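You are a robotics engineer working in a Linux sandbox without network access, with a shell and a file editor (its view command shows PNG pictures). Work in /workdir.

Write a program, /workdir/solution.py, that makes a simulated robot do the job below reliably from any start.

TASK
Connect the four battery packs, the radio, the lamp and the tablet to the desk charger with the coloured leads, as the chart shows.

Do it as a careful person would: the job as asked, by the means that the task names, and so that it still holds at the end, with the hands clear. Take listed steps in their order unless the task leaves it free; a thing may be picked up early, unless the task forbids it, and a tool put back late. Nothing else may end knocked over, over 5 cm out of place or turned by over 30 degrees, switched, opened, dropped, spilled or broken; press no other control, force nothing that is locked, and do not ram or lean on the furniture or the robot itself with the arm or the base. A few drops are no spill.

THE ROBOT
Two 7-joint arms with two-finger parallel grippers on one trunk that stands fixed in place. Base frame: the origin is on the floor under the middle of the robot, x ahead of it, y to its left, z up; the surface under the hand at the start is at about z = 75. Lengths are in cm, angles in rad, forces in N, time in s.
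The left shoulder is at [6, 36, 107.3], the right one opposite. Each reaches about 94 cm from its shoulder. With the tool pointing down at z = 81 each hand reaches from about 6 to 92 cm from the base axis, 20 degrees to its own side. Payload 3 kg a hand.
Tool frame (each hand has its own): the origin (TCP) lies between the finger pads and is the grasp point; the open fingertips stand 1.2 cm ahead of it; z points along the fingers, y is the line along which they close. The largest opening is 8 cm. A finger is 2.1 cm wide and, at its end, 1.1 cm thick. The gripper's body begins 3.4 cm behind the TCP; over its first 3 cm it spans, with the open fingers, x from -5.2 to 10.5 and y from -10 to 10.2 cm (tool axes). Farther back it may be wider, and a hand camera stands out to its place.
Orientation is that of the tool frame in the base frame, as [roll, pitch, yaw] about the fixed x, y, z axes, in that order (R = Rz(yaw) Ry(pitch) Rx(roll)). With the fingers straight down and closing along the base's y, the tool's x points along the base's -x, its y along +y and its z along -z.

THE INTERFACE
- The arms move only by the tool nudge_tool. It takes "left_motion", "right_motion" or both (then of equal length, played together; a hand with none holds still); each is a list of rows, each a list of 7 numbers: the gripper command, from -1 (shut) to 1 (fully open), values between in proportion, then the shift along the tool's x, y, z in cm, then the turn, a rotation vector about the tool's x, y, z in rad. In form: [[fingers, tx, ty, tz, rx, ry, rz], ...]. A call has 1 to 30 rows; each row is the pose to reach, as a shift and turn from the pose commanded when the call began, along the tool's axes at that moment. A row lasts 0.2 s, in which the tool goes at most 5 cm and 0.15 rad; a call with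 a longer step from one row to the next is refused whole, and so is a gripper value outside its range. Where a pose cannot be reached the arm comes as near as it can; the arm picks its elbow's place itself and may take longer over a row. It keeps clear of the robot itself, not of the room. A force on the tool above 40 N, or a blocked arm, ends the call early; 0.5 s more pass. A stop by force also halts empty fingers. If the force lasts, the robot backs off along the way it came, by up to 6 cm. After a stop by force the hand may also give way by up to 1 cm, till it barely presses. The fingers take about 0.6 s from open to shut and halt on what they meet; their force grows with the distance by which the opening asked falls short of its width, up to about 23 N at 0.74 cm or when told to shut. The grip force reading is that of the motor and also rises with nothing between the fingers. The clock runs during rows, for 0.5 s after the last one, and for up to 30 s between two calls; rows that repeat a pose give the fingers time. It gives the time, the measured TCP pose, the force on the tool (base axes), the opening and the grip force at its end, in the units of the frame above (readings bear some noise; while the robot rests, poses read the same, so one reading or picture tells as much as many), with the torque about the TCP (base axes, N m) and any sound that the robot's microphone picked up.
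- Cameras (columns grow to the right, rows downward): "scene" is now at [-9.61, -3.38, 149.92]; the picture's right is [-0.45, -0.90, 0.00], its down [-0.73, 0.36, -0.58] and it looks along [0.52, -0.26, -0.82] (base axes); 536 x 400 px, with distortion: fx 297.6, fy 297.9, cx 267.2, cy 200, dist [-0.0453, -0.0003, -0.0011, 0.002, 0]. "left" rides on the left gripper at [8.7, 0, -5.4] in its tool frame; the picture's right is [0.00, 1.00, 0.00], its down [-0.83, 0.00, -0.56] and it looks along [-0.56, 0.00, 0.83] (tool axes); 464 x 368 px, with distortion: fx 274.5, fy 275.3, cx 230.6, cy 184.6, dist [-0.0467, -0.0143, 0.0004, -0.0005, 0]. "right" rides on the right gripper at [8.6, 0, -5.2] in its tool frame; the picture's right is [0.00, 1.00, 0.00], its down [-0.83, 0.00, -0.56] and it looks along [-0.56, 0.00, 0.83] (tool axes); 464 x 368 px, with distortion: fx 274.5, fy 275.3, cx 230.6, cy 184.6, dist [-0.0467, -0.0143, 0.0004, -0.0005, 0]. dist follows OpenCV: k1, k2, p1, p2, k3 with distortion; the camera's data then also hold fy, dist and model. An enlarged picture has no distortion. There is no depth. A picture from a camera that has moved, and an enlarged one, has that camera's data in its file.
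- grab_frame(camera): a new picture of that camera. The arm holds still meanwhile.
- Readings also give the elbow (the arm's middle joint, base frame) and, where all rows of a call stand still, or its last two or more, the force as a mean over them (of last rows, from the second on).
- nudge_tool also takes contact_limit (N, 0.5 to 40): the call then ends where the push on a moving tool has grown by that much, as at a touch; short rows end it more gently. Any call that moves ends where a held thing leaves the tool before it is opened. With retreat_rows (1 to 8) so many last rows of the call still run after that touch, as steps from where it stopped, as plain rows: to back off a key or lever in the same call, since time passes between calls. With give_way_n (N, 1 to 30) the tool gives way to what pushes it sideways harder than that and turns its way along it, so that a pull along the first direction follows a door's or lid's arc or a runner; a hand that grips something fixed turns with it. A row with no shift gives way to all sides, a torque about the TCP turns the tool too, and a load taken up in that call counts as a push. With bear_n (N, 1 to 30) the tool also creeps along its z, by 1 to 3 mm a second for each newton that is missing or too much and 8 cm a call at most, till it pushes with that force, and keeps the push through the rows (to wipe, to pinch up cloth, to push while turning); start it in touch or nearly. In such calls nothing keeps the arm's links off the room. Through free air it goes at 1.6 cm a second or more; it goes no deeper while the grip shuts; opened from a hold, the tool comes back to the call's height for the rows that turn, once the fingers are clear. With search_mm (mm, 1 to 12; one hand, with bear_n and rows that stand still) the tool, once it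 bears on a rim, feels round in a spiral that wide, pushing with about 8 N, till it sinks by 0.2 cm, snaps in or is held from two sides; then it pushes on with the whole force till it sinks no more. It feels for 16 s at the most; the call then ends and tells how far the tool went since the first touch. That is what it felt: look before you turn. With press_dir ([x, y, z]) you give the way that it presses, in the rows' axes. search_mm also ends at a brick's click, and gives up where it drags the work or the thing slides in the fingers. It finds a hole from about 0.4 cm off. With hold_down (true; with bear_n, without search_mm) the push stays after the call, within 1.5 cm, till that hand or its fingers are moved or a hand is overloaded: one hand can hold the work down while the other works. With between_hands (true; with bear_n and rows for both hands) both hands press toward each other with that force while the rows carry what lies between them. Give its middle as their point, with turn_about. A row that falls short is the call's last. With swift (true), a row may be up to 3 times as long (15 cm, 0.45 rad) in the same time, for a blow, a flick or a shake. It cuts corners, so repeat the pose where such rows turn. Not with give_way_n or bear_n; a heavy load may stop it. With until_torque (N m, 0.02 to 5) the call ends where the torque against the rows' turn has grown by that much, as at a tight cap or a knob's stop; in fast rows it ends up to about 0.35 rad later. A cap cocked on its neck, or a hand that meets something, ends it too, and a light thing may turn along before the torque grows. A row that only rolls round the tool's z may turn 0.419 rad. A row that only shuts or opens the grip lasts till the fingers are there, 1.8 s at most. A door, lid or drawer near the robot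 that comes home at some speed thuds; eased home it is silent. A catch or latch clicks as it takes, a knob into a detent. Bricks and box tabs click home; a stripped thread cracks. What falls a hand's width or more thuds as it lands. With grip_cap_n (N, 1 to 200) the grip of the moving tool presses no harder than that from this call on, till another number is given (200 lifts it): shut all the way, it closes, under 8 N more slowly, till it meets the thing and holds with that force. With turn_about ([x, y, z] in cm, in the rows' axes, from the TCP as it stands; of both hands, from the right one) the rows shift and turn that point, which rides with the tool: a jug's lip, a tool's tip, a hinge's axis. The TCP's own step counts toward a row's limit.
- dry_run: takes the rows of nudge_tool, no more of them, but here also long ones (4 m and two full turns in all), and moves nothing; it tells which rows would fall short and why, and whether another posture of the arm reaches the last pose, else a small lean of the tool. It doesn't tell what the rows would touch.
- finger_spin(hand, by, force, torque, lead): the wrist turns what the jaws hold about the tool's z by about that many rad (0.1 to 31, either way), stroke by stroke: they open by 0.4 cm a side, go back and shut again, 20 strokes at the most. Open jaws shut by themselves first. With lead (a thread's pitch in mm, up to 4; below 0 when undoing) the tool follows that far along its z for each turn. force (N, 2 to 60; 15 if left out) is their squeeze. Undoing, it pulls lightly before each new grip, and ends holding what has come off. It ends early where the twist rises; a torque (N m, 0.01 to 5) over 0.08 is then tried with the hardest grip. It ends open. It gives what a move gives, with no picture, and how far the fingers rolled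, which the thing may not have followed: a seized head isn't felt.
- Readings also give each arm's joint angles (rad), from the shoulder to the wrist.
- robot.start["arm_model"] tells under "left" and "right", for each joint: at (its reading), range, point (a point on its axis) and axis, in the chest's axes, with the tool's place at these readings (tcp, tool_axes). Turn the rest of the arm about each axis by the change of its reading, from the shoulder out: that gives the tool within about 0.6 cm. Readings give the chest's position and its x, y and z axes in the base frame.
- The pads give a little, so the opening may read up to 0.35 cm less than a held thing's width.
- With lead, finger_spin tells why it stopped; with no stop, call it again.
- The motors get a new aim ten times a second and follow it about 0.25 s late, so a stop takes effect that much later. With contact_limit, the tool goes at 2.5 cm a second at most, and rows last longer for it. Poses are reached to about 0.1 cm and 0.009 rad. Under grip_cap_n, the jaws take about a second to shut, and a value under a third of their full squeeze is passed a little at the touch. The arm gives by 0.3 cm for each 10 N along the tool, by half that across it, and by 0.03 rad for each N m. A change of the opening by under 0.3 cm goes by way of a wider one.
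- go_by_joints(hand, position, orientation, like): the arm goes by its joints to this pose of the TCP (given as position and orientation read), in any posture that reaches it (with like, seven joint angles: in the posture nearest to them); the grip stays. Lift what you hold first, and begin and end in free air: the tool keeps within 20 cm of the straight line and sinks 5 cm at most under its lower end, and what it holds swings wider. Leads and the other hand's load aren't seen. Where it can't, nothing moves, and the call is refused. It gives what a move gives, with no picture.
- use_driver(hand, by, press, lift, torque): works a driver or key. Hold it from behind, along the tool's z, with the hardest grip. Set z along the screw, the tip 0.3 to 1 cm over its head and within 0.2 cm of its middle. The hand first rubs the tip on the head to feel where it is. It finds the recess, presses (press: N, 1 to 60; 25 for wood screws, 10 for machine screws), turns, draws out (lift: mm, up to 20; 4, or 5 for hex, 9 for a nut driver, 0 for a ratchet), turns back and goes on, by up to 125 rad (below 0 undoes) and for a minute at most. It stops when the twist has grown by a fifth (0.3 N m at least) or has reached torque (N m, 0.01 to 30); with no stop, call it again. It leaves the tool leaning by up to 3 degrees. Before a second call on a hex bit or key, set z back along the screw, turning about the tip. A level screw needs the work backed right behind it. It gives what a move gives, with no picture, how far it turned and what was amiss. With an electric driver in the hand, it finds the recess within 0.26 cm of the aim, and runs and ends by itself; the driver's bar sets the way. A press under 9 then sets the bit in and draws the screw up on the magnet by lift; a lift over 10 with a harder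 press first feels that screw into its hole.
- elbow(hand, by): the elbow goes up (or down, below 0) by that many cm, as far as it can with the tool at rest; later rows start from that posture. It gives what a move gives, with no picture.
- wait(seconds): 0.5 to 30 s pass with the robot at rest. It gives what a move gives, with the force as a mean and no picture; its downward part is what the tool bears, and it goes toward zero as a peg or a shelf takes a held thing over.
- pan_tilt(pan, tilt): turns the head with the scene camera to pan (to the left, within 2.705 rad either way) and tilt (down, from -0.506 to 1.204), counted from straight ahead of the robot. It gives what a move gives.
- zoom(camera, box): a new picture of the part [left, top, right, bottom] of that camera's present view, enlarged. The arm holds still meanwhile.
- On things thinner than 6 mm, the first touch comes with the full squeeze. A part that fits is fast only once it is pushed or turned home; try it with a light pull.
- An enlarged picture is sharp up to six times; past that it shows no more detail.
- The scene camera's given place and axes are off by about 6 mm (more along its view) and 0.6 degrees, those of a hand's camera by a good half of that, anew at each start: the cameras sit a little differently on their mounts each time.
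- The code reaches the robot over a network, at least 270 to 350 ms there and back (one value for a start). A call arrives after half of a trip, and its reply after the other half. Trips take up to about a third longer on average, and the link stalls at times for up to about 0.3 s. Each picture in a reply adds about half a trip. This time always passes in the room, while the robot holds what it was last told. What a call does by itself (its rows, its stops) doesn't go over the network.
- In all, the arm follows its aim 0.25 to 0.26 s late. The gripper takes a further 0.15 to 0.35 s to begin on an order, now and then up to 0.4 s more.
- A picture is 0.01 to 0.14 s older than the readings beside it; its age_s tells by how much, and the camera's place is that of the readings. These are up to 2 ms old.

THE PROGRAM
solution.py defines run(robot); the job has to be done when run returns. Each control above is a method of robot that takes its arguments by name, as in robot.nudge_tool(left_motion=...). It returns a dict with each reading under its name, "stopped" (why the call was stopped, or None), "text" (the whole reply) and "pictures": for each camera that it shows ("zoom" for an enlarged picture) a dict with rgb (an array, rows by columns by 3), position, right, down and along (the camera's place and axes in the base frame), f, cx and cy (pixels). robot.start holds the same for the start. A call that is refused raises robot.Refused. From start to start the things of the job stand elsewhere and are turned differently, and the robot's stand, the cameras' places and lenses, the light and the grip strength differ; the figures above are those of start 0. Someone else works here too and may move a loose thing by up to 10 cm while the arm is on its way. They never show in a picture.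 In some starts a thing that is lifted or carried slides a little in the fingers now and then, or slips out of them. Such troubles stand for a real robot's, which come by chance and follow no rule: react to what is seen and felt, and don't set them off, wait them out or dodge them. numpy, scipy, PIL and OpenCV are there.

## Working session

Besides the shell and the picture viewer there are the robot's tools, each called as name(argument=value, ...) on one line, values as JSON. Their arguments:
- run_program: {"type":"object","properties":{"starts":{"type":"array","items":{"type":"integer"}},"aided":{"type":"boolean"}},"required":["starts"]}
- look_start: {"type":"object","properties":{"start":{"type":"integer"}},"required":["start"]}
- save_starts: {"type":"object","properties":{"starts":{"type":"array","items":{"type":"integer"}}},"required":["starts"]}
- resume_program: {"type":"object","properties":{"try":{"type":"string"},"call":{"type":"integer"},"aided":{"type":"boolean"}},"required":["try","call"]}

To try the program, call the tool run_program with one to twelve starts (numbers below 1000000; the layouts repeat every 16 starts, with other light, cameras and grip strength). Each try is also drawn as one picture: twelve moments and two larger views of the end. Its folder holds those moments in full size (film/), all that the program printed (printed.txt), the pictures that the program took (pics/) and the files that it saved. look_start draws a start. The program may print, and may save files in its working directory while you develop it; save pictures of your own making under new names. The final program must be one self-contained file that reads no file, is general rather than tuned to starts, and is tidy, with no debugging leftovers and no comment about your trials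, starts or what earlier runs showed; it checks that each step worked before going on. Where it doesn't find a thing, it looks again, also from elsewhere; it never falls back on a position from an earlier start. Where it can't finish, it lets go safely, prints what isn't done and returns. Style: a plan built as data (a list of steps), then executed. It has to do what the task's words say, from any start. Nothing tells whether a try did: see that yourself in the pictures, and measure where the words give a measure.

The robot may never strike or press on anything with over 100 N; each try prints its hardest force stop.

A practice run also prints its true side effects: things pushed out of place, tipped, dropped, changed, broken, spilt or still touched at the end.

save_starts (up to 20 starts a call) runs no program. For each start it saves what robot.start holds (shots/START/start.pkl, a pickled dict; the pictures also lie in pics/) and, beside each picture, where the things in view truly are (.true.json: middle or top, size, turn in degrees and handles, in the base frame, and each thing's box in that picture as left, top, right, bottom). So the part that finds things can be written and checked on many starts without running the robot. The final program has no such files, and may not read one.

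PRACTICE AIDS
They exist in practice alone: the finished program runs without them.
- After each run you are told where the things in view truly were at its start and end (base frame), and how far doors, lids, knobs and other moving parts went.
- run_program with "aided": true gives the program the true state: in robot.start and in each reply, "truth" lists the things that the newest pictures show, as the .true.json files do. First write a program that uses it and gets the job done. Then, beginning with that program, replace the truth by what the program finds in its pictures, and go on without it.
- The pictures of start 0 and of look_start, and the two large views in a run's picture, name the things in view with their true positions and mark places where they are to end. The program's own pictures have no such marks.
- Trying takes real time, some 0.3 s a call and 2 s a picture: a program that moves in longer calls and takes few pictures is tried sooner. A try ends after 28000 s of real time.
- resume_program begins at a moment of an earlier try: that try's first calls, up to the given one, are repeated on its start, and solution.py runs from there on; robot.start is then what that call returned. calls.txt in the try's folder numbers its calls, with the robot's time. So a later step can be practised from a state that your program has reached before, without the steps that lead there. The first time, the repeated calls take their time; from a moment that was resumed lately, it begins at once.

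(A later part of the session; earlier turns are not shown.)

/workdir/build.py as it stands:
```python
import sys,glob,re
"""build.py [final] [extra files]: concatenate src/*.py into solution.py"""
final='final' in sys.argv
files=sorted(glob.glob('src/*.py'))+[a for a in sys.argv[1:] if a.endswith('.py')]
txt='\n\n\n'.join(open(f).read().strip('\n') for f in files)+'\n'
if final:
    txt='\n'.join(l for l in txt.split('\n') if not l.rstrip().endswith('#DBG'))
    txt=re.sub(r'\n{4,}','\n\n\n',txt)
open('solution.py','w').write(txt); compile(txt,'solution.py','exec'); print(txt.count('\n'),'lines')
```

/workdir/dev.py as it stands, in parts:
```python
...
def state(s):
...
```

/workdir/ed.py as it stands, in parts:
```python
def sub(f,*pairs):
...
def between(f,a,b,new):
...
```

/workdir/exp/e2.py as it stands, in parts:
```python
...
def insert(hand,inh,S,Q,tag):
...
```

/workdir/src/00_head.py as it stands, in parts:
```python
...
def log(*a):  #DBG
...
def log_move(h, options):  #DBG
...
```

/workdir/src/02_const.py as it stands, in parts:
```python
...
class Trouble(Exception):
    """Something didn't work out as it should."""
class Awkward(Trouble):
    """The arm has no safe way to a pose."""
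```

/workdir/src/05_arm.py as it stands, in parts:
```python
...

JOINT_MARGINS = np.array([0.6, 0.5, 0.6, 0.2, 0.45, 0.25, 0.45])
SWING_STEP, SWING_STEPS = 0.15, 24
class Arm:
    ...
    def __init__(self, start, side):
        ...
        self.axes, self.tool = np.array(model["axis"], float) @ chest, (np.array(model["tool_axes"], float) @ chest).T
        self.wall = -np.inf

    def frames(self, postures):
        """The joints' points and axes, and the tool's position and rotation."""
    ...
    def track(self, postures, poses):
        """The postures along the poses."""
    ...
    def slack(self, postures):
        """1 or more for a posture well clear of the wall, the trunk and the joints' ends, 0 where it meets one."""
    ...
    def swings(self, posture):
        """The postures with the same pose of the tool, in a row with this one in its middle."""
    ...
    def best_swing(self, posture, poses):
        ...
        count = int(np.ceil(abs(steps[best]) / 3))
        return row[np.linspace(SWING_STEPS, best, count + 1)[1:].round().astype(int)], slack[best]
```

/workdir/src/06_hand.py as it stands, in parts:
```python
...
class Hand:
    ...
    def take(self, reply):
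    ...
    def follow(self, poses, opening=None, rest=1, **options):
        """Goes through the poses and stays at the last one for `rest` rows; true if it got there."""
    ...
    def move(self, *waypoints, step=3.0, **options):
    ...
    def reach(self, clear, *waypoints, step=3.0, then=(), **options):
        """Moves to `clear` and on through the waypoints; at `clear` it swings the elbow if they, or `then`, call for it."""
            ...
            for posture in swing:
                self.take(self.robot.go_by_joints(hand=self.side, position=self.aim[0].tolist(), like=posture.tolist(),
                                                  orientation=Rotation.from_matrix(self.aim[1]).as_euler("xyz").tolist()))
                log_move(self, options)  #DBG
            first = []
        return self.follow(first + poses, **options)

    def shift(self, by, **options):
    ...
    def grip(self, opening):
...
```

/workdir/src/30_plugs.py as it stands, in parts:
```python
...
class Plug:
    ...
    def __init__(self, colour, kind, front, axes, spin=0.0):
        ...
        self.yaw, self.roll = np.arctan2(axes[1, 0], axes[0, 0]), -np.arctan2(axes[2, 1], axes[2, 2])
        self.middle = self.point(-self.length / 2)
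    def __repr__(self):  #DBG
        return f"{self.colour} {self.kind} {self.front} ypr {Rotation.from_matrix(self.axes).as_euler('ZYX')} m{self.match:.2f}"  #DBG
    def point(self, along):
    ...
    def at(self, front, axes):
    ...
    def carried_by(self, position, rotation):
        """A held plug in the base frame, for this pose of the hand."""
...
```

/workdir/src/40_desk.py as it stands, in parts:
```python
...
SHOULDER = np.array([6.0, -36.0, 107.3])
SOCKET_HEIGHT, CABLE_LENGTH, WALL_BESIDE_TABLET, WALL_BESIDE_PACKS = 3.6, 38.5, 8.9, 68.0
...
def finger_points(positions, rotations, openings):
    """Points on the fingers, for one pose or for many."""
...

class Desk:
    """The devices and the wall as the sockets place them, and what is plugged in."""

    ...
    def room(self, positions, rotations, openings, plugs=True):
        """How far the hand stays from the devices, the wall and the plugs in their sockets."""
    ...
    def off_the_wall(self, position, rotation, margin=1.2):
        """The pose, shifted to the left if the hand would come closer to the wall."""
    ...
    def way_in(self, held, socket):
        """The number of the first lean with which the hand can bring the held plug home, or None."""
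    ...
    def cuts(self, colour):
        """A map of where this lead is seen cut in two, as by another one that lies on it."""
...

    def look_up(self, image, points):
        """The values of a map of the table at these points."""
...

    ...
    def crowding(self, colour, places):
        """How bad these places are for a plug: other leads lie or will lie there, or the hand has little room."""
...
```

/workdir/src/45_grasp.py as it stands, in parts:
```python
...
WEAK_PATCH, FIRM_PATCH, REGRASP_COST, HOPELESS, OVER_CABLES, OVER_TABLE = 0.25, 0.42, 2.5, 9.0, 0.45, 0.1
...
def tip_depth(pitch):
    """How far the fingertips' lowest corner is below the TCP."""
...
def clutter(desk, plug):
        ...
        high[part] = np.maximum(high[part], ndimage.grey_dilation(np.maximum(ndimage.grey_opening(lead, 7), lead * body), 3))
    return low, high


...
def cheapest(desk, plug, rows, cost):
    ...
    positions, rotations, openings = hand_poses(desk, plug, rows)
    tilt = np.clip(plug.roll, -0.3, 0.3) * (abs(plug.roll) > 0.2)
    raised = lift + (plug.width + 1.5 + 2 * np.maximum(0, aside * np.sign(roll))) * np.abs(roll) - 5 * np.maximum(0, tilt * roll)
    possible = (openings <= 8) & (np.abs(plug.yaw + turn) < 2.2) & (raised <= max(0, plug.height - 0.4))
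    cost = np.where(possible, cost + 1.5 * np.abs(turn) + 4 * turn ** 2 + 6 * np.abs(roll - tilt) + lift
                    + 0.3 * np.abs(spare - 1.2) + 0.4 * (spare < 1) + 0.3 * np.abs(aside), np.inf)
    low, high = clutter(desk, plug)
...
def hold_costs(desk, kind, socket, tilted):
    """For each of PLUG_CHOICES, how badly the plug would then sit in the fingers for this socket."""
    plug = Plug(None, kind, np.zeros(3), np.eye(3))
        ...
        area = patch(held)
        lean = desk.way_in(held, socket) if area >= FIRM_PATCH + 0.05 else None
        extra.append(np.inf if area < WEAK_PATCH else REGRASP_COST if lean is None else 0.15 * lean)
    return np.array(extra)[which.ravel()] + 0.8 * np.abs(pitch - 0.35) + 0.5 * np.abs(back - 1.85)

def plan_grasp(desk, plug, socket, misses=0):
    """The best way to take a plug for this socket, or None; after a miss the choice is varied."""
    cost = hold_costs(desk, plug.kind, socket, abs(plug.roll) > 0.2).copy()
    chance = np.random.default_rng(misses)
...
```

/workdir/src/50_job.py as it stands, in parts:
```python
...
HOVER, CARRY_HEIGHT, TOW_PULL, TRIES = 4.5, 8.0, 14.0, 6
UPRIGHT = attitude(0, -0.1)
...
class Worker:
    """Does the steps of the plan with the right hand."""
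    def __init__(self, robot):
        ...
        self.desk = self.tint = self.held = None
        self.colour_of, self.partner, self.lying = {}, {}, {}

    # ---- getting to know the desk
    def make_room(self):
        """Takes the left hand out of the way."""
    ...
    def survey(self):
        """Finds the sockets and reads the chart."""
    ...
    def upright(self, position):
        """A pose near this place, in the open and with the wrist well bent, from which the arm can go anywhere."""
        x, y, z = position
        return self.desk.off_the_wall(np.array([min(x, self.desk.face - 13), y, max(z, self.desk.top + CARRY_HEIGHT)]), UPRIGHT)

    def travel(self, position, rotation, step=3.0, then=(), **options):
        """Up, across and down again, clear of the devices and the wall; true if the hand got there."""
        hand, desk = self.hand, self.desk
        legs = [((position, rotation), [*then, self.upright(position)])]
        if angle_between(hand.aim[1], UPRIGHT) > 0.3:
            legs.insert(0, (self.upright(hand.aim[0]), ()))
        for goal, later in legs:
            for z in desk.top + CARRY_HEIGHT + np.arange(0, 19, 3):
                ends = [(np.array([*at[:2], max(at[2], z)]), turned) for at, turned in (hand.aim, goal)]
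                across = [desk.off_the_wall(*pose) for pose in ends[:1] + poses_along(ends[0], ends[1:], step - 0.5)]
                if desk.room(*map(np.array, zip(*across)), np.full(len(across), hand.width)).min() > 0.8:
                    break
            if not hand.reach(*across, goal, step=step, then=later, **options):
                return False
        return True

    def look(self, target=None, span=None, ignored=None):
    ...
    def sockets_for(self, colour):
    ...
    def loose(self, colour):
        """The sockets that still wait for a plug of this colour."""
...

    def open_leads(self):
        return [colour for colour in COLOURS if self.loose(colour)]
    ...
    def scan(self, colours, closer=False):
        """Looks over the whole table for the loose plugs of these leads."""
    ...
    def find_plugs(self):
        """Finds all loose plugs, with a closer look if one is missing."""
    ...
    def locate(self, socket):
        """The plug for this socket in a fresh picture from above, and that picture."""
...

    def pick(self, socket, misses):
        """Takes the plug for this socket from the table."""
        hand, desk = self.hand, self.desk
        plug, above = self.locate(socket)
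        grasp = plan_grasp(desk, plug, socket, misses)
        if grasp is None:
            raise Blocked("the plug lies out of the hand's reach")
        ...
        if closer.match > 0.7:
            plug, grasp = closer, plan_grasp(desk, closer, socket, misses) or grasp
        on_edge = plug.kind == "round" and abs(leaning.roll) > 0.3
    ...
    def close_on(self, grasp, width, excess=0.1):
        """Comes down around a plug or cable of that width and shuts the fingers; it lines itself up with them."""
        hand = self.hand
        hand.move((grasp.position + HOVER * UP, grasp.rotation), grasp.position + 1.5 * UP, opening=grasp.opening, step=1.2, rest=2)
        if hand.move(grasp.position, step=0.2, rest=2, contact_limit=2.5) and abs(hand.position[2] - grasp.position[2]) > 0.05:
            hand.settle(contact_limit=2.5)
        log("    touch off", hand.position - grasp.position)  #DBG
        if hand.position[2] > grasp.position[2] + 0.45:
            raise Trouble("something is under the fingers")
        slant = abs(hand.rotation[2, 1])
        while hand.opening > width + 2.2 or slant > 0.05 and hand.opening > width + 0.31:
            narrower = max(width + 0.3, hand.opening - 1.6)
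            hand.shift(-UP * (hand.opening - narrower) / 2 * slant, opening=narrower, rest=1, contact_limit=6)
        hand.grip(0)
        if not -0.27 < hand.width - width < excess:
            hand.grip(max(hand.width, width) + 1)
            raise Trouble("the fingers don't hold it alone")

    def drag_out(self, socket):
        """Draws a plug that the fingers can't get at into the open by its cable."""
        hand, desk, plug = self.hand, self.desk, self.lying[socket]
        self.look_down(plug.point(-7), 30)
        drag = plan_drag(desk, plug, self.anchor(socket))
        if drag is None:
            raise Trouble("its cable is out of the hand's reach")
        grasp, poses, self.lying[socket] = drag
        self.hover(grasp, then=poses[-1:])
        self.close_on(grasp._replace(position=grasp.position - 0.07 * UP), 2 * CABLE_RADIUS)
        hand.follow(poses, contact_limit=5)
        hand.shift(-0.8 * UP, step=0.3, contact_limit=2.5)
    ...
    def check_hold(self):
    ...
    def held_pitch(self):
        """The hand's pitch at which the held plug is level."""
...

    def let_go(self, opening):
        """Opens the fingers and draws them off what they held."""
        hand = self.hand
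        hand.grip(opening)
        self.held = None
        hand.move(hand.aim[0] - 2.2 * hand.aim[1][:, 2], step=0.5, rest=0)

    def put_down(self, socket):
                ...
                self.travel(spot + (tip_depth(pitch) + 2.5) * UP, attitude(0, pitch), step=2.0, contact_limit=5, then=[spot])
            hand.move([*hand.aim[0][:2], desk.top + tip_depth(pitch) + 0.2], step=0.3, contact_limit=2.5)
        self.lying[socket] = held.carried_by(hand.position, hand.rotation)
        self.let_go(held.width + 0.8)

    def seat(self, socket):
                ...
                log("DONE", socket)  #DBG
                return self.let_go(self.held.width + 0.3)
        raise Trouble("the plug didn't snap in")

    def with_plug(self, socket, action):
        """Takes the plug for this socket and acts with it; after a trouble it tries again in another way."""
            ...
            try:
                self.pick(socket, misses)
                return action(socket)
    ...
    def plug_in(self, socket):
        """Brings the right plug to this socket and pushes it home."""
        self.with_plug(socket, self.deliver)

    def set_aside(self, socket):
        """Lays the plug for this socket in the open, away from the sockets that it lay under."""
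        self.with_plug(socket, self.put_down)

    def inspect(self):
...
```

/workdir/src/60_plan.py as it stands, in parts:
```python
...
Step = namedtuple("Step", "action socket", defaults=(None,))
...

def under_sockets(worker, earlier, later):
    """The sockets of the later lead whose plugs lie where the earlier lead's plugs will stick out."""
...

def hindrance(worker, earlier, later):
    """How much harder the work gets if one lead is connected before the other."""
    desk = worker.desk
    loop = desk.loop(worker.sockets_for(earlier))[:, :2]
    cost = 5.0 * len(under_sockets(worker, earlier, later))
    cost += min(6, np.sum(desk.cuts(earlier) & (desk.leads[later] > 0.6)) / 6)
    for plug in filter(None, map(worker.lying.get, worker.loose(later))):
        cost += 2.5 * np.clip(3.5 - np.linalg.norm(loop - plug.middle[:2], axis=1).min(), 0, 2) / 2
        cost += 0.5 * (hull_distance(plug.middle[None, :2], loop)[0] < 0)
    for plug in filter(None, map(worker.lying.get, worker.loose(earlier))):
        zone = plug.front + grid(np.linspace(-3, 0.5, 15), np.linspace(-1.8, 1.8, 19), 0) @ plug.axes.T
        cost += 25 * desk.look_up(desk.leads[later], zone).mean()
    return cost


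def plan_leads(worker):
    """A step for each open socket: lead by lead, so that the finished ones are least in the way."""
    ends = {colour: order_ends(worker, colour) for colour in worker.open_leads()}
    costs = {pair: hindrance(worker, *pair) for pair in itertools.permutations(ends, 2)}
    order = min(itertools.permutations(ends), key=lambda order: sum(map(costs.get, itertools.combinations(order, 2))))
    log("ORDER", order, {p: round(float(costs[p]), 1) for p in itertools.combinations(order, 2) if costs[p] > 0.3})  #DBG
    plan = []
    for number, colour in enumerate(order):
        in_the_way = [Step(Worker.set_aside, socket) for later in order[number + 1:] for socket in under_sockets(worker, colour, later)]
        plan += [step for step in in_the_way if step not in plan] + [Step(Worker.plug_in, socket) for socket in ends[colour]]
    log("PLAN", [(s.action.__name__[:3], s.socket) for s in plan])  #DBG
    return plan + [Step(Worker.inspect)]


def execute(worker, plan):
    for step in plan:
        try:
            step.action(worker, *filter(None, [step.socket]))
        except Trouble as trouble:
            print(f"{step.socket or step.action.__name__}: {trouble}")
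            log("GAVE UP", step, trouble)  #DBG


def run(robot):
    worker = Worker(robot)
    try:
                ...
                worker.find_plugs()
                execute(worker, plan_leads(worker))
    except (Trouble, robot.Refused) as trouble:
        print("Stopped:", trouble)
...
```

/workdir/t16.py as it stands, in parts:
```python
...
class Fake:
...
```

```bash
cd /workdir && cp -r src src_023 && cat ed.py && cat > e1.py <<'E'
from ed import *
sub('src/05_arm.py','JOINT_MARGINS = np.array([0.6, 0.5, 0.6, 0.2, 0.45, 0.25, 0.45])','JOINT_MARGINS = np.array([0.6, 0.5, 0.6, 0.2, 0.45, 0.35, 0.45])\nEASY_POSTURE, WRIST = np.array([0.8, 0.3, -0.8, 2.3, 0.4, 0.8, -0.3]), 5',
'        self.wall = -np.inf\n','        self.ends[WRIST, 0] = 0.0  # the hand would flip over if the wrist passed through straight\n        self.wall = -np.inf\n',
'''        return row[np.linspace(SWING_STEPS, best, count + 1)[1:].round().astype(int)], slack[best]
''','''        return row[np.linspace(SWING_STEPS, best, count + 1)[1:].round().astype(int)], slack[best]

    def easy_posture(self, pose, near):
        """A posture with slack for this pose, not farther than need be from another one."""
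        start = [part[0] for part in self.frames(EASY_POSTURE[None])[2:]]
        row = self.swings(self.track(EASY_POSTURE[None], poses_along(start, [pose], 3.0))[-1, 0])
        return row[np.argmax(np.minimum(self.slack(row), 1) - 0.1 * np.linalg.norm(row - near, axis=1))]
''')
sub('src/06_hand.py','''                self.take(self.robot.go_by_joints(hand=self.side, position=self.aim[0].tolist(), like=posture.tolist(),
                                                  orientation=Rotation.from_matrix(self.aim[1]).as_euler("xyz").tolist()))
                log_move(self, options)  #DBG
            first = []
        return self.follow(first + poses, **options)
''','''                self.go_by_joints(self.aim, posture)
            first = []
        return self.follow(first + poses, **options)

    def go_by_joints(self, pose, posture):
        try:
            self.take(self.robot.go_by_joints(hand=self.side, position=pose[0].tolist(), like=posture.tolist(),
                                              orientation=Rotation.from_matrix(pose[1]).as_euler("xyz").tolist()))
        except self.robot.Refused as refusal:
            raise Awkward(str(refusal)) from refusal
        log_move(self, {})  #DBG
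        self.aim = (self.position, self.rotation) if self.reply["stopped"] else pose
''')
sub('src/40_desk.py','''class Desk:
''','''def spare_fold(positions, rotations):
    """How much closer to the shoulder the wrist could come."""
    return np.linalg.norm((positions - 21.0 * rotations[..., 2] - SHOULDER)[..., :2], axis=-1) - 19.5


class Desk:
''','''    def look_up(self, image, points):''','''    def sweep(self, sockets, ys):
        """How far before the faces a lead in these sockets can come to lie, at these places along the row."""
        first, second = (self.sockets[socket][1] for socket in sockets)
        half = abs(first - second) / 2
        share = np.maximum(0, 1 - ((ys - (first + second) / 2) / (half + 4)) ** 2)
        return (share > 0) * (3.3 + np.sqrt(share * ((CABLE_LENGTH / 2) ** 2 - half ** 2 - SOCKET_HEIGHT ** 2)))

    def intrusion(self, leads, points):
        """How far these points on the table lie within the loops of leads, each given by its sockets."""
        depth = np.max([np.zeros(points.shape[:-1]), *(self.sweep(sockets, points[..., 1]) for sockets in leads)], 0)
        return np.where(depth > 0, points[..., 0] - (self.face - depth), -np.inf)

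    def look_up(self, image, points):''')
open('src/40_desk.py','a').write('''
    def parking_spot(self, plug, leads, others):
        """A place behind a plug for it to wait, outside the loops of `leads` and apart from the `others`."""
        spots = self.spots(25, 0.5)
        cost = self.crowding(plug.colour, spots) + np.abs(spots - plug.middle) @ (0.15, 0.3, 0)
        cost += 3 * np.maximum(0, self.intrusion(leads, spots + 2.4 * FORWARD))
        cost += 0.5 * np.maximum(0, 3 - spare_fold(spots - 0.7 * FORWARD, attitude(0, 0.45)))
        for other in others:
            apart = (spots - other.middle)[:, :2]
            if other.colour == plug.colour:
                cost += 1.5 * np.maximum(0, 4.5 - apart[:, 1] * np.sign(plug.middle[1] - other.middle[1]))
            else:
                cost += 2 * np.maximum(0, 4.5 - np.linalg.norm(apart, axis=1))
        return spots[cost.argmin()]
''')
sub('src/45_grasp.py','''    tilt = np.clip(plug.roll, -0.3, 0.3) * (abs(plug.roll) > 0.2)
''','''    tilt, fold = np.clip(plug.roll, -0.3, 0.3) * plug.tilted, spare_fold(positions, rotations)
''','''(raised <= max(0, plug.height - 0.4))
''','''(raised <= max(0, plug.height - 0.4)) & (fold > 0)
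''','''+ 0.3 * np.abs(aside), np.inf)''','''+ 0.3 * np.abs(aside) + 0.3 * np.maximum(0, 4 - fold), np.inf)''',
'plug.kind, socket, abs(plug.roll) > 0.2).copy()','plug.kind, socket, plug.tilted).copy()',
'''        lean = desk.way_in(held, socket) if area >= FIRM_PATCH + 0.05 else None
''','''        lean = None if area < FIRM_PATCH + 0.05 else desk.way_in(held, socket) if socket else 0
''','''np.abs(pitch - 0.35)''','''np.abs(pitch - (0.35 if socket else 0.2))''',
'would then sit in the fingers for this socket."""','would then sit in the fingers for this socket, if there is one."""',
'''    return low, high
''','''    for seated in desk.plugged.values():
        offset = desk.table[part] - seated.front
        high[part] = np.maximum(high[part], 4 * ((np.abs(offset[..., 1]) < 0.6) & (offset[..., 0] > -8)))
    return low, high
''')
sub('src/30_plugs.py','''        self.middle = self.point(-self.length / 2)
''','''        self.middle, self.tilted = self.point(-self.length / 2), kind != "round" and abs(self.roll) > 0.2
''')
sub('src/50_job.py','''        self.colour_of, self.partner, self.lying = {}, {}, {}
''','''        self.colour_of, self.partner, self.lying, self.order = {}, {}, {}, ()
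''','''        hand, desk = self.hand, self.desk
        legs = [((position, rotation), [*then, self.upright(position)])]
        if angle_between(hand.aim[1], UPRIGHT) > 0.3:
            legs.insert(0, (self.upright(hand.aim[0]), ()))
        for goal, later in legs:
            for z in desk.top + CARRY_HEIGHT + np.arange(0, 19, 3):
                ends = [(np.array([*at[:2], max(at[2], z)]), turned) for at, turned in (hand.aim, goal)]
                across = [desk.off_the_wall(*pose) for pose in ends[:1] + poses_along(ends[0], ends[1:], step - 0.5)]
                if desk.room(*map(np.array, zip(*across)), np.full(len(across), hand.width)).min() > 0.8:
                    break
            if not hand.reach(*across, goal, step=step, then=later, **options):
                return False
        return True
''','''        hand = self.hand
        if angle_between(hand.aim[1], UPRIGHT) > 0.3 or hand.arm.slack(hand.joints) < 0.3:
            try:
                if not self.cross(self.upright(hand.aim[0]), step=step, **options):
                    return False
            except Awkward:
                self.unwind()
        return self.cross((position, rotation), step=step, then=[*then, self.upright(position)], **options)

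    def cross(self, goal, step, **options):
        hand, desk = self.hand, self.desk
        for z in desk.top + CARRY_HEIGHT + np.arange(0, 19, 3):
            ends = [(np.array([*at[:2], max(at[2], z)]), turned) for at, turned in (hand.aim, goal)]
            across = [desk.off_the_wall(*pose) for pose in ends[:1] + poses_along(ends[0], ends[1:], step - 0.5)]
            if desk.room(*map(np.array, zip(*across)), np.full(len(across), hand.width)).min() > 0.8:
                break
        return hand.reach(*across, goal, step=step, **options)

    def unwind(self):
        """Rises, and goes by the joints to an easy posture from one that leads nowhere."""
        hand, desk = self.hand, self.desk
        log("UNWIND")  #DBG
        x, y, _ = self.upright(hand.aim[0])[0]
        hand.move(np.array([x, y, desk.top + 18]), step=2.0)
        pose = desk.off_the_wall(np.array([desk.face - 15, y, desk.top + 18]), UPRIGHT, 5.0)
        hand.go_by_joints(pose, hand.arm.easy_posture(pose, hand.joints))
''','''        return self.desk.off_the_wall(np.array([min(x, self.desk.face - 13), y, max(z, self.desk.top + CARRY_HEIGHT)]), UPRIGHT)
''','''        x = np.clip(x, SHOULDER[0] + 28, self.desk.face - 13)
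        return self.desk.off_the_wall(np.array([x, y, max(z, self.desk.top + CARRY_HEIGHT)]), UPRIGHT)
''','''    def pick(self, socket, misses):
        """Takes the plug for this socket from the table."""
        hand, desk = self.hand, self.desk
        plug, above = self.locate(socket)
        grasp = plan_grasp(desk, plug, socket, misses)
''','''    def pick(self, socket, goal, misses):
        """Takes the plug for this socket from the table, in a grip that suits the `goal` socket if there is one."""
        hand, desk = self.hand, self.desk
        plug, above = self.locate(socket)
        grasp = plan_grasp(desk, plug, goal, misses)
''','plan_grasp(desk, closer, socket, misses)','plan_grasp(desk, closer, goal, misses)',
'''    def let_go(self, opening):
        """Opens the fingers and draws them off what they held."""
        hand = self.hand
        hand.grip(opening)
        self.held = None
        hand.move(hand.aim[0] - 2.2 * hand.aim[1][:, 2], step=0.5, rest=0)
''','''    def let_go(self, opening, way=UP):
        """Opens the fingers and draws them off what they held."""
        self.hand.grip(opening)
        self.held = None
        self.hand.shift(2.2 * way, step=0.5, rest=0)
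''','return self.let_go(self.held.width + 0.3)','return self.let_go(self.held.width + 0.3, -self.hand.rotation[:, 2])',
'''            hand.move([*hand.aim[0][:2], desk.top + tip_depth(pitch) + 0.2], step=0.3, contact_limit=2.5)
        self.lying[socket] = held.carried_by(hand.position, hand.rotation)
        self.let_go(held.width + 0.8)
''','''        self.lower(socket)

    def lower(self, socket):
        """Sets the held plug on the table under the hand."""
        hand = self.hand
        lowest = finger_points(*hand.aim, hand.width)[:, 2].min()
        hand.shift((self.desk.top + 0.1 - lowest) * UP, step=0.3, contact_limit=2.5)
        self.lying[socket] = self.held.carried_by(hand.position, hand.rotation)
        self.let_go(self.held.width + 0.8)

    def slide_back(self, socket):
        """Takes the held plug low over the table to a place outside the loops that come before its own."""
        hand, desk = self.hand, self.desk
        others = [plug for its, plug in self.lying.items() if its != socket and its not in desk.plugged]
        spot = desk.parking_spot(self.lying[socket], self.leads_before(self.held.colour), others)
        log("    spot", spot, "from", self.lying[socket].middle)  #DBG
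        pitch = np.clip(self.held_pitch(), 0, 0.45)
        goal = spot - 0.7 * FORWARD + (tip_depth(pitch) + 1.8) * UP, attitude(0, pitch)
        way = [desk.off_the_wall(*pose, 0.6) for pose in poses_along(hand.aim, [goal], 1.0)]
        arrived = hand.reach(hand.aim, *way, step=1.5, contact_limit=5)
        self.check_hold()
        if not arrived:
            raise Trouble("the lead or the hand caught on something")
        self.lower(socket)
''','''    def with_plug(self, socket, action):''','''    def with_plug(self, socket, goal, action):''','self.pick(socket, misses)','self.pick(socket, goal, misses)',
'self.with_plug(socket, self.deliver)','self.with_plug(socket, socket, self.deliver)',
'''    def set_aside(self, socket):
        """Lays the plug for this socket in the open, away from the sockets that it lay under."""
        self.with_plug(socket, self.put_down)
''','''    def park(self, socket):
        """Takes the plug for this socket out of the way of the leads that come before its own."""
        self.with_plug(socket, None, self.slide_back)
''','''    def open_leads(self):''','''    def leads_before(self, colour):
        """The sockets of each lead that is connected before this one."""
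        return [self.sockets_for(other) for other in COLOURS if other not in self.order[self.order.index(colour):]]

    def in_the_way(self, socket, leads):
        """How far the plug for this socket, or its cable near it, lies within the loops of these leads."""
        if socket not in self.lying:
            return -np.inf
        return self.desk.intrusion(leads, np.array([self.lying[socket].point(along) for along in (0.5, -4, -8)])).max()

    def open_leads(self):''')
between('src/60_plan.py','def under_sockets','def execute','''def hindrance(worker, earlier, later):
    """How much harder it is to take up a lead that lies under a later one."""
    desk = worker.desk
    cost = min(3, np.sum(desk.cuts(earlier) & (desk.leads[later] > 0.6)) / 12)
    for plug in filter(None, map(worker.lying.get, worker.loose(earlier))):
        zone = plug.front + grid(np.linspace(-3, 0.5, 15), np.linspace(-1.8, 1.8, 19), 0) @ plug.axes.T
        cost += 10 * desk.look_up(desk.leads[later], zone).mean()
    return cost


def order_leads(worker):
    """The open leads in the order in which the fewest plugs have to make way for the others' loops."""
    colours = worker.open_leads()
    pairs = list(itertools.permutations(colours, 2))
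    hindrances = {pair: hindrance(worker, *pair) for pair in pairs}
    depths = {(earlier, socket): worker.in_the_way(socket, [worker.sockets_for(earlier)])
              for earlier, later in pairs for socket in worker.loose(later)}
    sockets = {colour: worker.loose(colour) for colour in colours}

    def cost(order):
        retreats = [max(depths[earlier, socket] for earlier in order[:number])
                    for number, colour in enumerate(order) if number for socket in sockets[colour]]
        return sum(1 + retreat / 6 for retreat in retreats if retreat > 0) + sum(map(hindrances.get, itertools.combinations(order, 2)))

    order = min(itertools.permutations(colours), key=cost)
    log("ORDER", order, round(float(cost(order)), 1), {p: round(float(hindrances[p]), 1) for p in itertools.combinations(order, 2) if hindrances[p] > 0.3})  #DBG
    return order


def plan_parking(worker):
    """A step for each plug that would get under the loop of an earlier lead; the farthest back go first."""
    sockets = [socket for colour in worker.order for socket in worker.loose(colour)
               if worker.in_the_way(socket, worker.leads_before(colour)) > 0]
    sockets.sort(key=lambda socket: worker.lying[socket].middle[0])
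    log("PARK", [(s, worker.colour_of[s], round(float(worker.in_the_way(s, worker.leads_before(worker.colour_of[s]))), 1)) for s in sockets])  #DBG
    return [Step(Worker.park, socket) for socket in sockets]


def plan_leads(worker):
    """A step for each open socket, lead by lead, and a last look at them all."""
    plan = [Step(Worker.plug_in, socket) for colour in worker.order for socket in order_ends(worker, colour)]
    log("PLAN", [s.socket for s in plan])  #DBG
    return plan + [Step(Worker.inspect)]


''')
sub('src/60_plan.py','''                execute(worker, plan_leads(worker))
''','''                worker.order = order_leads(worker)
                execute(worker, plan_parking(worker))
                execute(worker, plan_leads(worker))
''')
E
python e1.py; cat > t23.py <<'E'
from dev import *
import dev
out=[]
dev.log=lambda *a: out.append(' '.join(map(str,a)))
for s in eval(sys.argv[1]):
    w=state(s); out.clear(); t=time.time(); w.order=order_leads(w); plan_parking(w)
    print(s,round(time.time()-t,1),out[0][6:].replace("'",''),'\n      ',re.sub(r"\('[^']*', ","(",out[1][5:]).replace("'",''))
E
python t23.py "range(16)"
```

```text
def sub(f,*pairs):
    f='/workdir/src/'+f; s=open(f).read()
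    for a,b in zip(pairs[::2],pairs[1::2]):
        assert s.count(a)==1,(f,a,s.count(a)); s=s.replace(a,b)
    open(f,'w').write(s)
def between(f,a,b,new):
    f='/workdir/src/'+f; s=open(f).read(); assert s.count(a)==1,(a,s.count(a)); i=s.index(a); j=s.index(b,i+1) if b else len(s)
    open(f,'w').write(s[:i]+new+s[j:])Traceback (most recent call last):
  File "/workdir/e1.py", line 2, in <module>
    sub('src/05_arm.py','JOINT_MARGINS = np.array([0.6, 0.5, 0.6, 0.2, 0.45, 0.25, 0.45])','JOINT_MARGINS = np.array([0.6, 0.5, 0.6, 0.2, 0.45, 0.35, 0.45])\nEASY_POSTURE, WRIST = np.array([0.8, 0.3, -0.8, 2.3, 0.4, 0.8, -0.3]), 5',
    ~~~^^^^^^^^^^^^^^^^^^^^^^^^^^^^^^^^^^^^^^^^^^^^^^^^^^^^^^^^^^^^^^^^^^^^^^^^^^^^^^^^^^^^^^^^^^^^^^^^^^^^^^^^^^^^^^^^^^^^^^^^^^^^^^^^^^^^^^^^^^^^^^^^^^^^^^^^^^^^^^^^^^^^^^^^^^^^^^^^^^^^^^^^^^^^^^^^^^^^^^^^^^^^^^^^^^^^^^^^^^^^^^^^^
    '        self.wall = -np.inf\n','        self.ends[WRIST, 0] = 0.0  # the hand would flip over if the wrist passed through straight\n        self.wall = -np.inf\n',
    ^^^^^^^^^^^^^^^^^^^^^^^^^^^^^^^^^^^^^^^^^^^^^^^^^^^^^^^^^^^^^^^^^^^^^^^^^^^^^^^^^^^^^^^^^^^^^^^^^^^^^^^^^^^^^^^^^^^^^^^^^^^^^^^^^^^^^^^^^^^^^^^^^^^^^^^^^^^^^^^^^^^^
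    ...<7 lines>...
            return row[np.argmax(np.minimum(self.slack(row), 1) - 0.1 * np.linalg.norm(row - near, axis=1))]
            ^^^^^^^^^^^^^^^^^^^^^^^^^^^^^^^^^^^^^^^^^^^^^^^^^^^^^^^^^^^^^^^^^^^^^^^^^^^^^^^^^^^^^^^^^^^^^^^^
    ''')
    ^^^^
  File "/workdir/ed.py", line 2, in sub
    f='/workdir/src/'+f; s=open(f).read()
                           ~~~~^^^
FileNotFoundError: [Errno 2] No such file or directory: '/workdir/src/src/05_arm.py'
Traceback (most recent call last):
  File "/workdir/t23.py", line 6, in <module>
    w=state(s); out.clear(); t=time.time(); w.order=order_leads(w); plan_parking(w)
                                                    ^^^^^^^^^^^
NameError: name 'order_leads' is not defined. Did you mean: 'order_ends'?
```

```bash
cd /workdir && sed -i "s#sub('src/#sub('#; s#between('src/#between('#" e1.py && python e1.py && python t23.py "range(16)"
```

```text
0 1.0 (black, red, yellow, green, blue, orange, purple) 13.6 {} 
       [(orange, 3.6), (orange, 6.3), (yellow, 10.9), (yellow, 5.7), (red, 13.0), (red, 5.6)]
1 1.0 (black, blue, red, yellow, purple, orange, green) 15.1 {(purple, orange): 0.4} 
       [(red, 2.1), (red, 7.1), (green, 16.3), (green, 18.9), (yellow, 12.8)]
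2 1.1 (black, red, yellow, blue, orange, purple, green) 10.7 {} 
       [(green, 6.8), (yellow, 8.6), (green, 11.9), (red, 12.3)]
3 1.2 (black, red, yellow, blue, orange, purple, green) 12.6 {} 
       [(green, 7.4), (green, 9.4), (red, 7.0), (yellow, 13.1), (blue, 8.7)]
4 0.9 (black, red, yellow, green, blue, orange, purple) 9.9 {} 
       [(orange, 2.0), (orange, 3.6), (purple, 4.3), (yellow, 6.8), (blue, 2.6), (red, 4.0)]
5 1.0 (red, yellow, black, blue, orange, purple, green) 18.2 {(red, black): 0.9, (yellow, black): 1.0, (yellow, orange): 0.4, (black, blue): 0.4, (black, purple): 1.3} 
       [(yellow, 3.6), (yellow, 1.4), (green, 13.5), (blue, 4.7), (green, 12.4), (black, 14.2)]
6 1.2 (black, red, yellow, blue, purple, orange, green) 8.4 {(purple, orange): 1.1} 
       [(green, 4.2), (yellow, 5.9), (green, 8.7), (red, 1.2)]
7 1.2 (black, red, yellow, blue, orange, green, purple) 15.7 {(black, yellow): 3.0, (red, blue): 1.7} 
       [(red, 3.8), (green, 10.2), (blue, 3.7), (green, 11.6), (yellow, 5.9)]
8 1.1 (red, yellow, black, green, blue, orange, purple) 20.0 {(red, yellow): 3.0, (red, black): 0.4, (red, orange): 1.5, (yellow, black): 0.8} 
       [(black, 2.7), (orange, 1.5), (yellow, 2.8), (orange, 2.7), (blue, 7.9), (purple, 12.8), (purple, 12.4)]
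9 0.9 (black, blue, red, yellow, orange, purple, green) 23.1 {(orange, green): 3.0} 
       [(yellow, 1.5), (yellow, 6.5), (purple, 4.6), (green, 17.7), (red, 12.1), (green, 18.7), (red, 17.2)]
10 1.2 (black, red, yellow, blue, orange, purple, green) 16.5 {(blue, green): 3.0} 
       [(green, 9.9), (green, 12.4), (red, 3.2), (red, 12.9), (yellow, 12.6)]
11 1.0 (black, red, yellow, blue, orange, purple, green) 14.7 {} 
       [(red, 5.8), (yellow, 12.3), (blue, 5.1), (green, 18.0), (green, 17.2)]
12 1.0 (black, red, yellow, blue, orange, purple, green) 10.6 {(blue, green): 2.7} 
       [(green, 10.1), (red, 5.3), (green, 14.2)]
13 1.1 (red, yellow, black, blue, orange, purple, green) 17.6 {(red, black): 1.9, (yellow, black): 0.6} 
       [(black, 11.4), (blue, 2.1), (black, 9.0), (yellow, 6.4), (green, 11.2), (green, 14.9)]
14 1.1 (red, yellow, black, blue, green, orange, purple) 17.3 {(red, black): 4.3, (yellow, black): 0.5} 
       [(orange, 3.1), (orange, 4.7), (black, 6.6), (black, 9.9), (purple, 7.1), (blue, 7.7)]
15 1.4 (black, red, yellow, blue, orange, purple, green) 17.0 {} 
       [(green, 8.0), (green, 12.6), (blue, 3.9), (yellow, 17.7), (yellow, 13.1), (red, 9.0)]
```

```bash
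cd /workdir && cat > xp4.py <<'E'
def run(robot):
    worker = Worker(robot)
    worker.make_room()
    worker.survey()
    worker.find_plugs()
    worker.order = order_leads(worker)
    execute(worker, plan_parking(worker))
    log("AFTER")
    worker.scan(worker.open_leads())
    plan_parking(worker)
    d = worker.desk
    worker.travel(np.array([d.face-10, d.edge-8, d.top+30]), attitude())
    robot.grab_frame(camera="scene")
E
python build.py xp4.py && python t16.py "(1,3,11)" 2>&1 | tail -5
```

```text
1747 lines
              ~~~~~~~~~~^^^
  File "/workdir/src/60_plan.py", line 71, in plan_leads
    plan = [Step(Worker.plug_in, socket) for colour in worker.order for socket in order_ends(worker, colour)]
                                                       ^^^^^^^^^^^^
AttributeError: 'Worker' object has no attribute 'order'
```

run_program(starts=[33,35,40,41,43,47])

```text
start 33: the program ran to its end; ended at 331 s after 142 calls; force stops 0; side effects: cs red lead is still touched; picture: runs/024_start33/film.png
truly, at the start (base frame, cm): yellow charging lead middle [43.0, 9.7, 75.2]; yellow barrel plug middle [55.3, 9.3, 75.5], turned -103.0 degrees; yellow barrel plug middle [54.2, 4.6, 75.5], turned -103.0 degrees; black charging lead middle [44.7, -13.6, 75.3]; black barrel plug middle [54.5, -6.2, 75.5], turned -63.0 degrees; black barrel plug middle [56.7, -10.5, 75.5], turned -63.0 degrees; red charging lead middle [33.1, -19.1, 75.3]; red barrel plug middle [45.1, -14.5, 75.5], turned -75.0 degrees; red barrel plug middle [44.5, -19.1, 75.6], turned -69.0 degrees; blue charging lead middle [41.2, -23.9, 75.3]; blue barrel plug middle [52.0, -20.5, 75.5], turned -86.0 degrees; blue barrel plug middle [54.2, -24.5, 75.5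], turned -83.0 degrees; green charging lead middle [40.3, -37.5, 75.2]; green flat plug middle [52.5, -35.7, 75.4], turned -93.0 degrees; green small plug middle [52.1, -40.5, 75.4], turned -93.0 degrees; orange charging lead middle [35.2, -54.0, 75.2]
truly, at the end (base frame, cm): yellow charging lead middle [39.8, 9.2, 75.2]; yellow barrel plug middle [55.2, 9.3, 75.5], turned -99.0 degrees; yellow barrel plug middle [45.3, -0.7, 75.5], turned -113.0 degrees; black charging lead middle [39.4, -12.9, 75.4]; black barrel plug middle [50.2, -7.3, 75.5], turned -79.0 degrees; black barrel plug middle [51.7, -11.9, 75.5], turned -71.0 degrees; red charging lead middle [23.7, -13.7, 74.2]; red barrel plug middle [34.7, -15.4, 75.5], turned -121.0 degrees; red barrel plug middle [34.8, -20.2, 75.5], turned -101.0 degrees; blue charging lead middle [38.8, -21.1, 75.4]; blue barrel plug middle [50.7, -20.2, 75.5], turned -97.0 degrees; blue barrel plug middle [50.9, -24.2, 75.5], turned -96.0 degrees; green charging lead middle [28.5, -34.2, 75.2]; green flat plug middle [40.4, -27.7, 75.4], turned -88.0 degrees; green small plug middle [37.2, -46.9, 75.5], turned -144.0 degrees; grey sock tub middle [39.0, 44.0, 76.7], turned -90.0 degrees

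start 35: the program ran to its end; ended at 357 s after 148 calls; force stops 0; side effects: none; picture: runs/024_start35/film.png
truly, at the start (base frame, cm): yellow charging lead middle [44.7, 19.7, 75.4]; yellow barrel plug middle [57.0, 20.3, 75.5], turned -97.0 degrees; yellow barrel plug middle [56.4, 15.7, 75.5], turned -105.0 degrees; black charging lead middle [44.4, 14.0, 75.2]; black barrel plug middle [55.2, 8.4, 75.5], turned -122.0 degrees; black barrel plug middle [52.4, 4.6, 75.5], turned -126.0 degrees; red charging lead middle [40.2, 0.6, 75.2]; red barrel plug middle [52.5, -0.3, 75.5], turned -106.0 degrees; red barrel plug middle [51.2, -5.0, 75.5], turned -106.0 degrees; blue charging lead middle [45.3, -9.3, 75.2]; blue barrel plug middle [57.6, -10.1, 75.5], turned -105.0 degrees; blue barrel plug middle [56.4, -14.7, 75.5], turned -105.0 degrees; green charging lead middle [35.9, -25.0, 75.3]; green flat plug middle [46.5, -19.0, 75.4], turned -68.0 degrees; green small plug middle [48.2, -23.4, 75.4], turned -72.0 degrees; orange charging lead middle [37.5, -30.3, 75.2]
truly, at the end (base frame, cm): yellow charging lead middle [41.6, 23.1, 75.2]; yellow barrel plug middle [56.7, 20.3, 75.5], turned -102.0 degrees; yellow barrel plug middle [44.1, 11.6, 75.5], turned -133.0 degrees; black charging lead middle [27.7, 8.6, 73.9]; black barrel plug middle [39.9, 8.5, 75.6], turned -95.0 degrees; black barrel plug middle [37.5, 1.1, 75.6], turned -111.0 degrees; red charging lead middle [40.2, 0.6, 75.2]; red barrel plug middle [52.5, -0.3, 75.5], turned -106.0 degrees; red barrel plug middle [51.2, -5.0, 75.5], turned -106.0 degrees; blue charging lead middle [38.2, -13.7, 75.2]; blue barrel plug middle [47.3, -9.9, 75.5], turned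 -95.0 degrees; blue barrel plug middle [52.2, -14.0, 75.5], turned -89.0 degrees; green charging lead middle [27.2, -22.0, 73.8]; purple charging lead middle [44.5, -49.0, 75.2]; white dish middle [42.5, 39.0, 76.0], turned -90.0 degrees; grey sock tub middle [44.0, 59.0, 76.7], turned -90.0 degrees

start 40: the program ran to its end; ended at 380 s after 159 calls; force stops 0; side effects: none; picture: runs/024_start40/film.png
truly, at the start (base frame, cm): yellow charging lead middle [45.0, 11.6, 75.3]; yellow barrel plug middle [56.6, 15.7, 75.5], turned -82.0 degrees; yellow barrel plug middle [57.3, 11.0, 75.6], turned -82.0 degrees; black charging lead middle [40.8, -6.2, 74.9]; black barrel plug middle [53.5, -3.3, 75.5], turned -87.0 degrees; black barrel plug middle [52.1, -9.6, 75.6], turned -89.0 degrees; red charging lead middle [54.6, 7.0, 75.2]; red barrel plug middle [66.4, 3.5, 75.5], turned -118.0 degrees; red barrel plug middle [64.1, -0.8, 75.5], turned -118.0 degrees; blue charging lead middle [51.9, -9.0, 75.2]; blue barrel plug middle [64.0, -8.4, 75.5], turned -101.0 degrees; blue barrel plug middle [63.7, -13.4, 75.5], turned -96.0 degrees; green charging lead middle [51.9, -22.8, 75.3]; green flat plug middle [62.9, -19.6, 75.4], turned -97.0 degrees; green small plug middle [64.8, -24.5, 75.4], turned -87.0 degrees; orange charging lead middle [44.6, -24.9, 75.2]
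truly, at the end (base frame, cm): yellow charging lead middle [40.6, 13.2, 74.7]; yellow barrel plug middle [56.5, 15.7, 75.5], turned -81.0 degrees; yellow barrel plug middle [45.7, 4.6, 75.5], turned -95.0 degrees; black charging lead middle [38.7, -7.3, 74.3]; black barrel plug middle [49.4, -2.9, 75.6], turned -90.0 degrees; black barrel plug middle [51.5, -9.5, 75.6], turned -89.0 degrees; red charging lead middle [54.6, 7.0, 75.2]; red barrel plug middle [66.4, 3.5, 75.5], turned -118.0 degrees; red barrel plug middle [64.1, -0.8, 75.5], turned -118.0 degrees; blue charging lead middle [50.2, -8.5, 75.3]; blue barrel plug middle [59.5, -10.7, 75.5], turned -122.0 degrees; blue barrel plug middle [63.2, -13.2, 75.5], turned -104.0 degrees; green charging lead middle [51.9, -22.9, 75.3]; green flat plug middle [62.9, -19.6, 75.4], turned -95.0 degrees; orange charging lead middle [38.6, -27.0, 74.4]; purple charging lead middle [42.2, -43.4, 75.1]

start 41: the program ran to its end; ended at 399 s after 171 calls; force stops 0; side effects: none; picture: runs/024_start41/film.png
truly, at the start (base frame, cm): yellow charging lead middle [37.3, -2.3, 75.2]; yellow barrel plug middle [49.3, 0.3, 75.5], turned -89.0 degrees; yellow barrel plug middle [49.4, -4.5, 75.5], turned -89.0 degrees; black charging lead middle [46.1, -8.2, 75.2]; black barrel plug middle [58.2, -6.0, 75.5], turned -91.0 degrees; black barrel plug middle [58.2, -10.8, 75.5], turned -91.0 degrees; red charging lead middle [45.6, -16.2, 75.2]; red barrel plug middle [57.9, -16.5, 75.5], turned -103.0 degrees; red barrel plug middle [56.9, -21.2, 75.5], turned -103.0 degrees; blue charging lead middle [45.6, -31.0, 75.2]; blue barrel plug middle [56.5, -25.3, 75.5], turned -74.0 degrees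; blue barrel plug middle [57.8, -29.9, 75.5], turned -74.0 degrees; green charging lead middle [45.9, -46.1, 75.4]; green flat plug middle [56.5, -39.8, 75.5], turned -69.0 degrees; green small plug middle [57.6, -43.6, 75.5], turned -74.0 degrees; orange charging lead middle [46.1, -46.2, 75.4]
truly, at the end (base frame, cm): yellow charging lead middle [28.7, 1.2, 74.3]; yellow barrel plug middle [42.9, 0.2, 75.5], turned -94.0 degrees; yellow barrel plug middle [36.5, -4.1, 75.6], turned -90.0 degrees; black charging lead middle [46.1, -7.5, 75.2]; black barrel plug middle [58.2, -6.0, 75.5], turned -91.0 degrees; black barrel plug middle [58.1, -10.8, 75.5], turned -92.0 degrees; red charging lead middle [30.0, -21.0, 74.8]; red barrel plug middle [39.4, -16.5, 75.6], turned -93.0 degrees; red barrel plug middle [42.9, -27.1, 75.5], turned -131.0 degrees; blue charging lead middle [45.6, -31.0, 75.2]; blue barrel plug middle [56.5, -25.3, 75.5], turned -74.0 degrees; blue barrel plug middle [57.8, -29.9, 75.5], turned -74.0 degrees; green flat plug middle [39.3, -37.4, 75.5], turned -61.0 degrees; grey sock tub middle [44.0, 39.0, 76.7], turned -90.0 degrees; white dish middle [42.5, 19.0, 76.0], turned -90.0 degrees; bamboo tray middle [66.5, 26.5, 76.1], turned -90.0 degrees

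start 43: the program ran to its end; ended at 323 s after 135 calls; force stops 0; side effects: none; picture: runs/024_start43/film.png
truly, at the start (base frame, cm): yellow charging lead middle [43.7, -6.4, 75.2]; yellow barrel plug middle [54.4, -0.4, 75.5], turned -72.0 degrees; yellow barrel plug middle [55.9, -4.9, 75.5], turned -72.0 degrees; black charging lead middle [45.5, -18.4, 75.2]; black barrel plug middle [56.3, -12.4, 75.5], turned -72.0 degrees; black barrel plug middle [57.8, -16.9, 75.5], turned -72.0 degrees; red charging lead middle [43.3, -30.5, 75.2]; red barrel plug middle [52.5, -22.2, 75.5], turned -59.0 degrees; red barrel plug middle [54.6, -26.4, 75.5], turned -66.0 degrees; blue charging lead middle [45.6, -37.3, 75.2]; blue barrel plug middle [56.6, -31.8, 75.5], turned -73.0 degrees; blue barrel plug middle [57.9, -36.5, 75.5], turned -80.0 degrees; green charging lead middle [44.9, -44.1, 75.2]; green flat plug middle [56.6, -40.2, 75.4], turned -83.0 degrees; green small plug middle [57.1, -45.0, 75.4], turned -83.0 degrees; orange charging lead middle [46.6, -57.3, 75.2]
truly, at the end (base frame, cm): yellow charging lead middle [33.9, -0.1, 75.2]; yellow barrel plug middle [47.9, -1.0, 75.5], turned -99.0 degrees; yellow barrel plug middle [42.5, -5.4, 75.5], turned -91.0 degrees; black charging lead middle [45.5, -18.4, 75.2]; black barrel plug middle [56.3, -12.4, 75.5], turned -72.0 degrees; black barrel plug middle [57.8, -16.9, 75.5], turned -72.0 degrees; red charging lead middle [39.0, -28.1, 75.2]; red barrel plug middle [39.2, -14.4, 75.5], turned -33.0 degrees; red barrel plug middle [54.4, -26.3, 75.5], turned -78.0 degrees; blue charging lead middle [43.5, -36.7, 75.2]; blue barrel plug middle [51.7, -30.1,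 75.5], turned -84.0 degrees; blue barrel plug middle [57.8, -36.5, 75.5], turned -80.0 degrees; green charging lead middle [27.8, -39.0, 74.0]; green small plug middle [39.3, -45.0, 75.5], turned -91.0 degrees; grey sock tub middle [44.0, 39.0, 76.7], turned -90.0 degrees; white dish middle [42.5, 19.0, 76.0], turned -90.0 degrees

start 47: the program ran to its end; ended at 363 s after 162 calls; force stops 0; side effects: none; picture: runs/024_start47/film.png
truly, at the start (base frame, cm): yellow charging lead middle [50.8, 4.6, 75.2]; yellow barrel plug middle [63.0, 6.4, 75.5], turned -92.0 degrees; yellow barrel plug middle [62.8, 1.6, 75.5], turned -92.0 degrees; black charging lead middle [47.0, -8.7, 75.4]; black barrel plug middle [57.9, -2.8, 75.6], turned -70.0 degrees; black barrel plug middle [59.1, -7.2, 75.6], turned -71.0 degrees; red charging lead middle [52.8, -8.5, 75.2]; red barrel plug middle [64.2, -13.2, 75.5], turned -125.0 degrees; red barrel plug middle [61.5, -17.1, 75.5], turned -123.0 degrees; blue charging lead middle [47.7, -24.4, 75.2]; blue barrel plug middle [59.6, -21.3, 75.5], turned -86.0 degrees; blue barrel plug middle [59.9, -26.1, 75.5], turned -86.0 degrees; green charging lead middle [44.4, -33.8, 75.3]; green flat plug middle [56.9, -33.6, 75.4], turned -96.0 degrees; green small plug middle [55.4, -38.2, 75.5], turned -101.0 degrees; orange charging lead middle [51.9, -33.5, 75.4]
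truly, at the end (base frame, cm): yellow charging lead middle [46.1, 12.2, 75.2]; yellow barrel plug middle [59.7, 9.9, 75.5], turned -79.0 degrees; yellow barrel plug middle [45.2, 0.1, 75.5], turned -154.0 degrees; black charging lead middle [45.8, -8.0, 75.5]; black barrel plug middle [57.2, -3.0, 75.6], turned -71.0 degrees; black barrel plug middle [57.9, -7.1, 75.5], turned -77.0 degrees; red charging lead middle [49.1, -9.2, 75.3]; red barrel plug middle [48.8, -16.9, 75.6], turned -109.0 degrees; red barrel plug middle [61.1, -16.8, 75.5], turned -125.0 degrees; blue charging lead middle [45.3, -23.4, 75.2]; blue barrel plug middle [54.3, -17.7, 75.5], turned -86.0 degrees; blue barrel plug middle [59.7, -26.0, 75.5], turned -92.0 degrees; green charging lead middle [35.2, -30.9, 74.8]; green flat plug middle [46.7, -25.0, 75.4], turned -78.0 degrees; orange charging lead middle [46.1, -32.3, 75.5]; orange flat plug middle [52.0, -22.2, 75.5], turned -79.0 degrees
```

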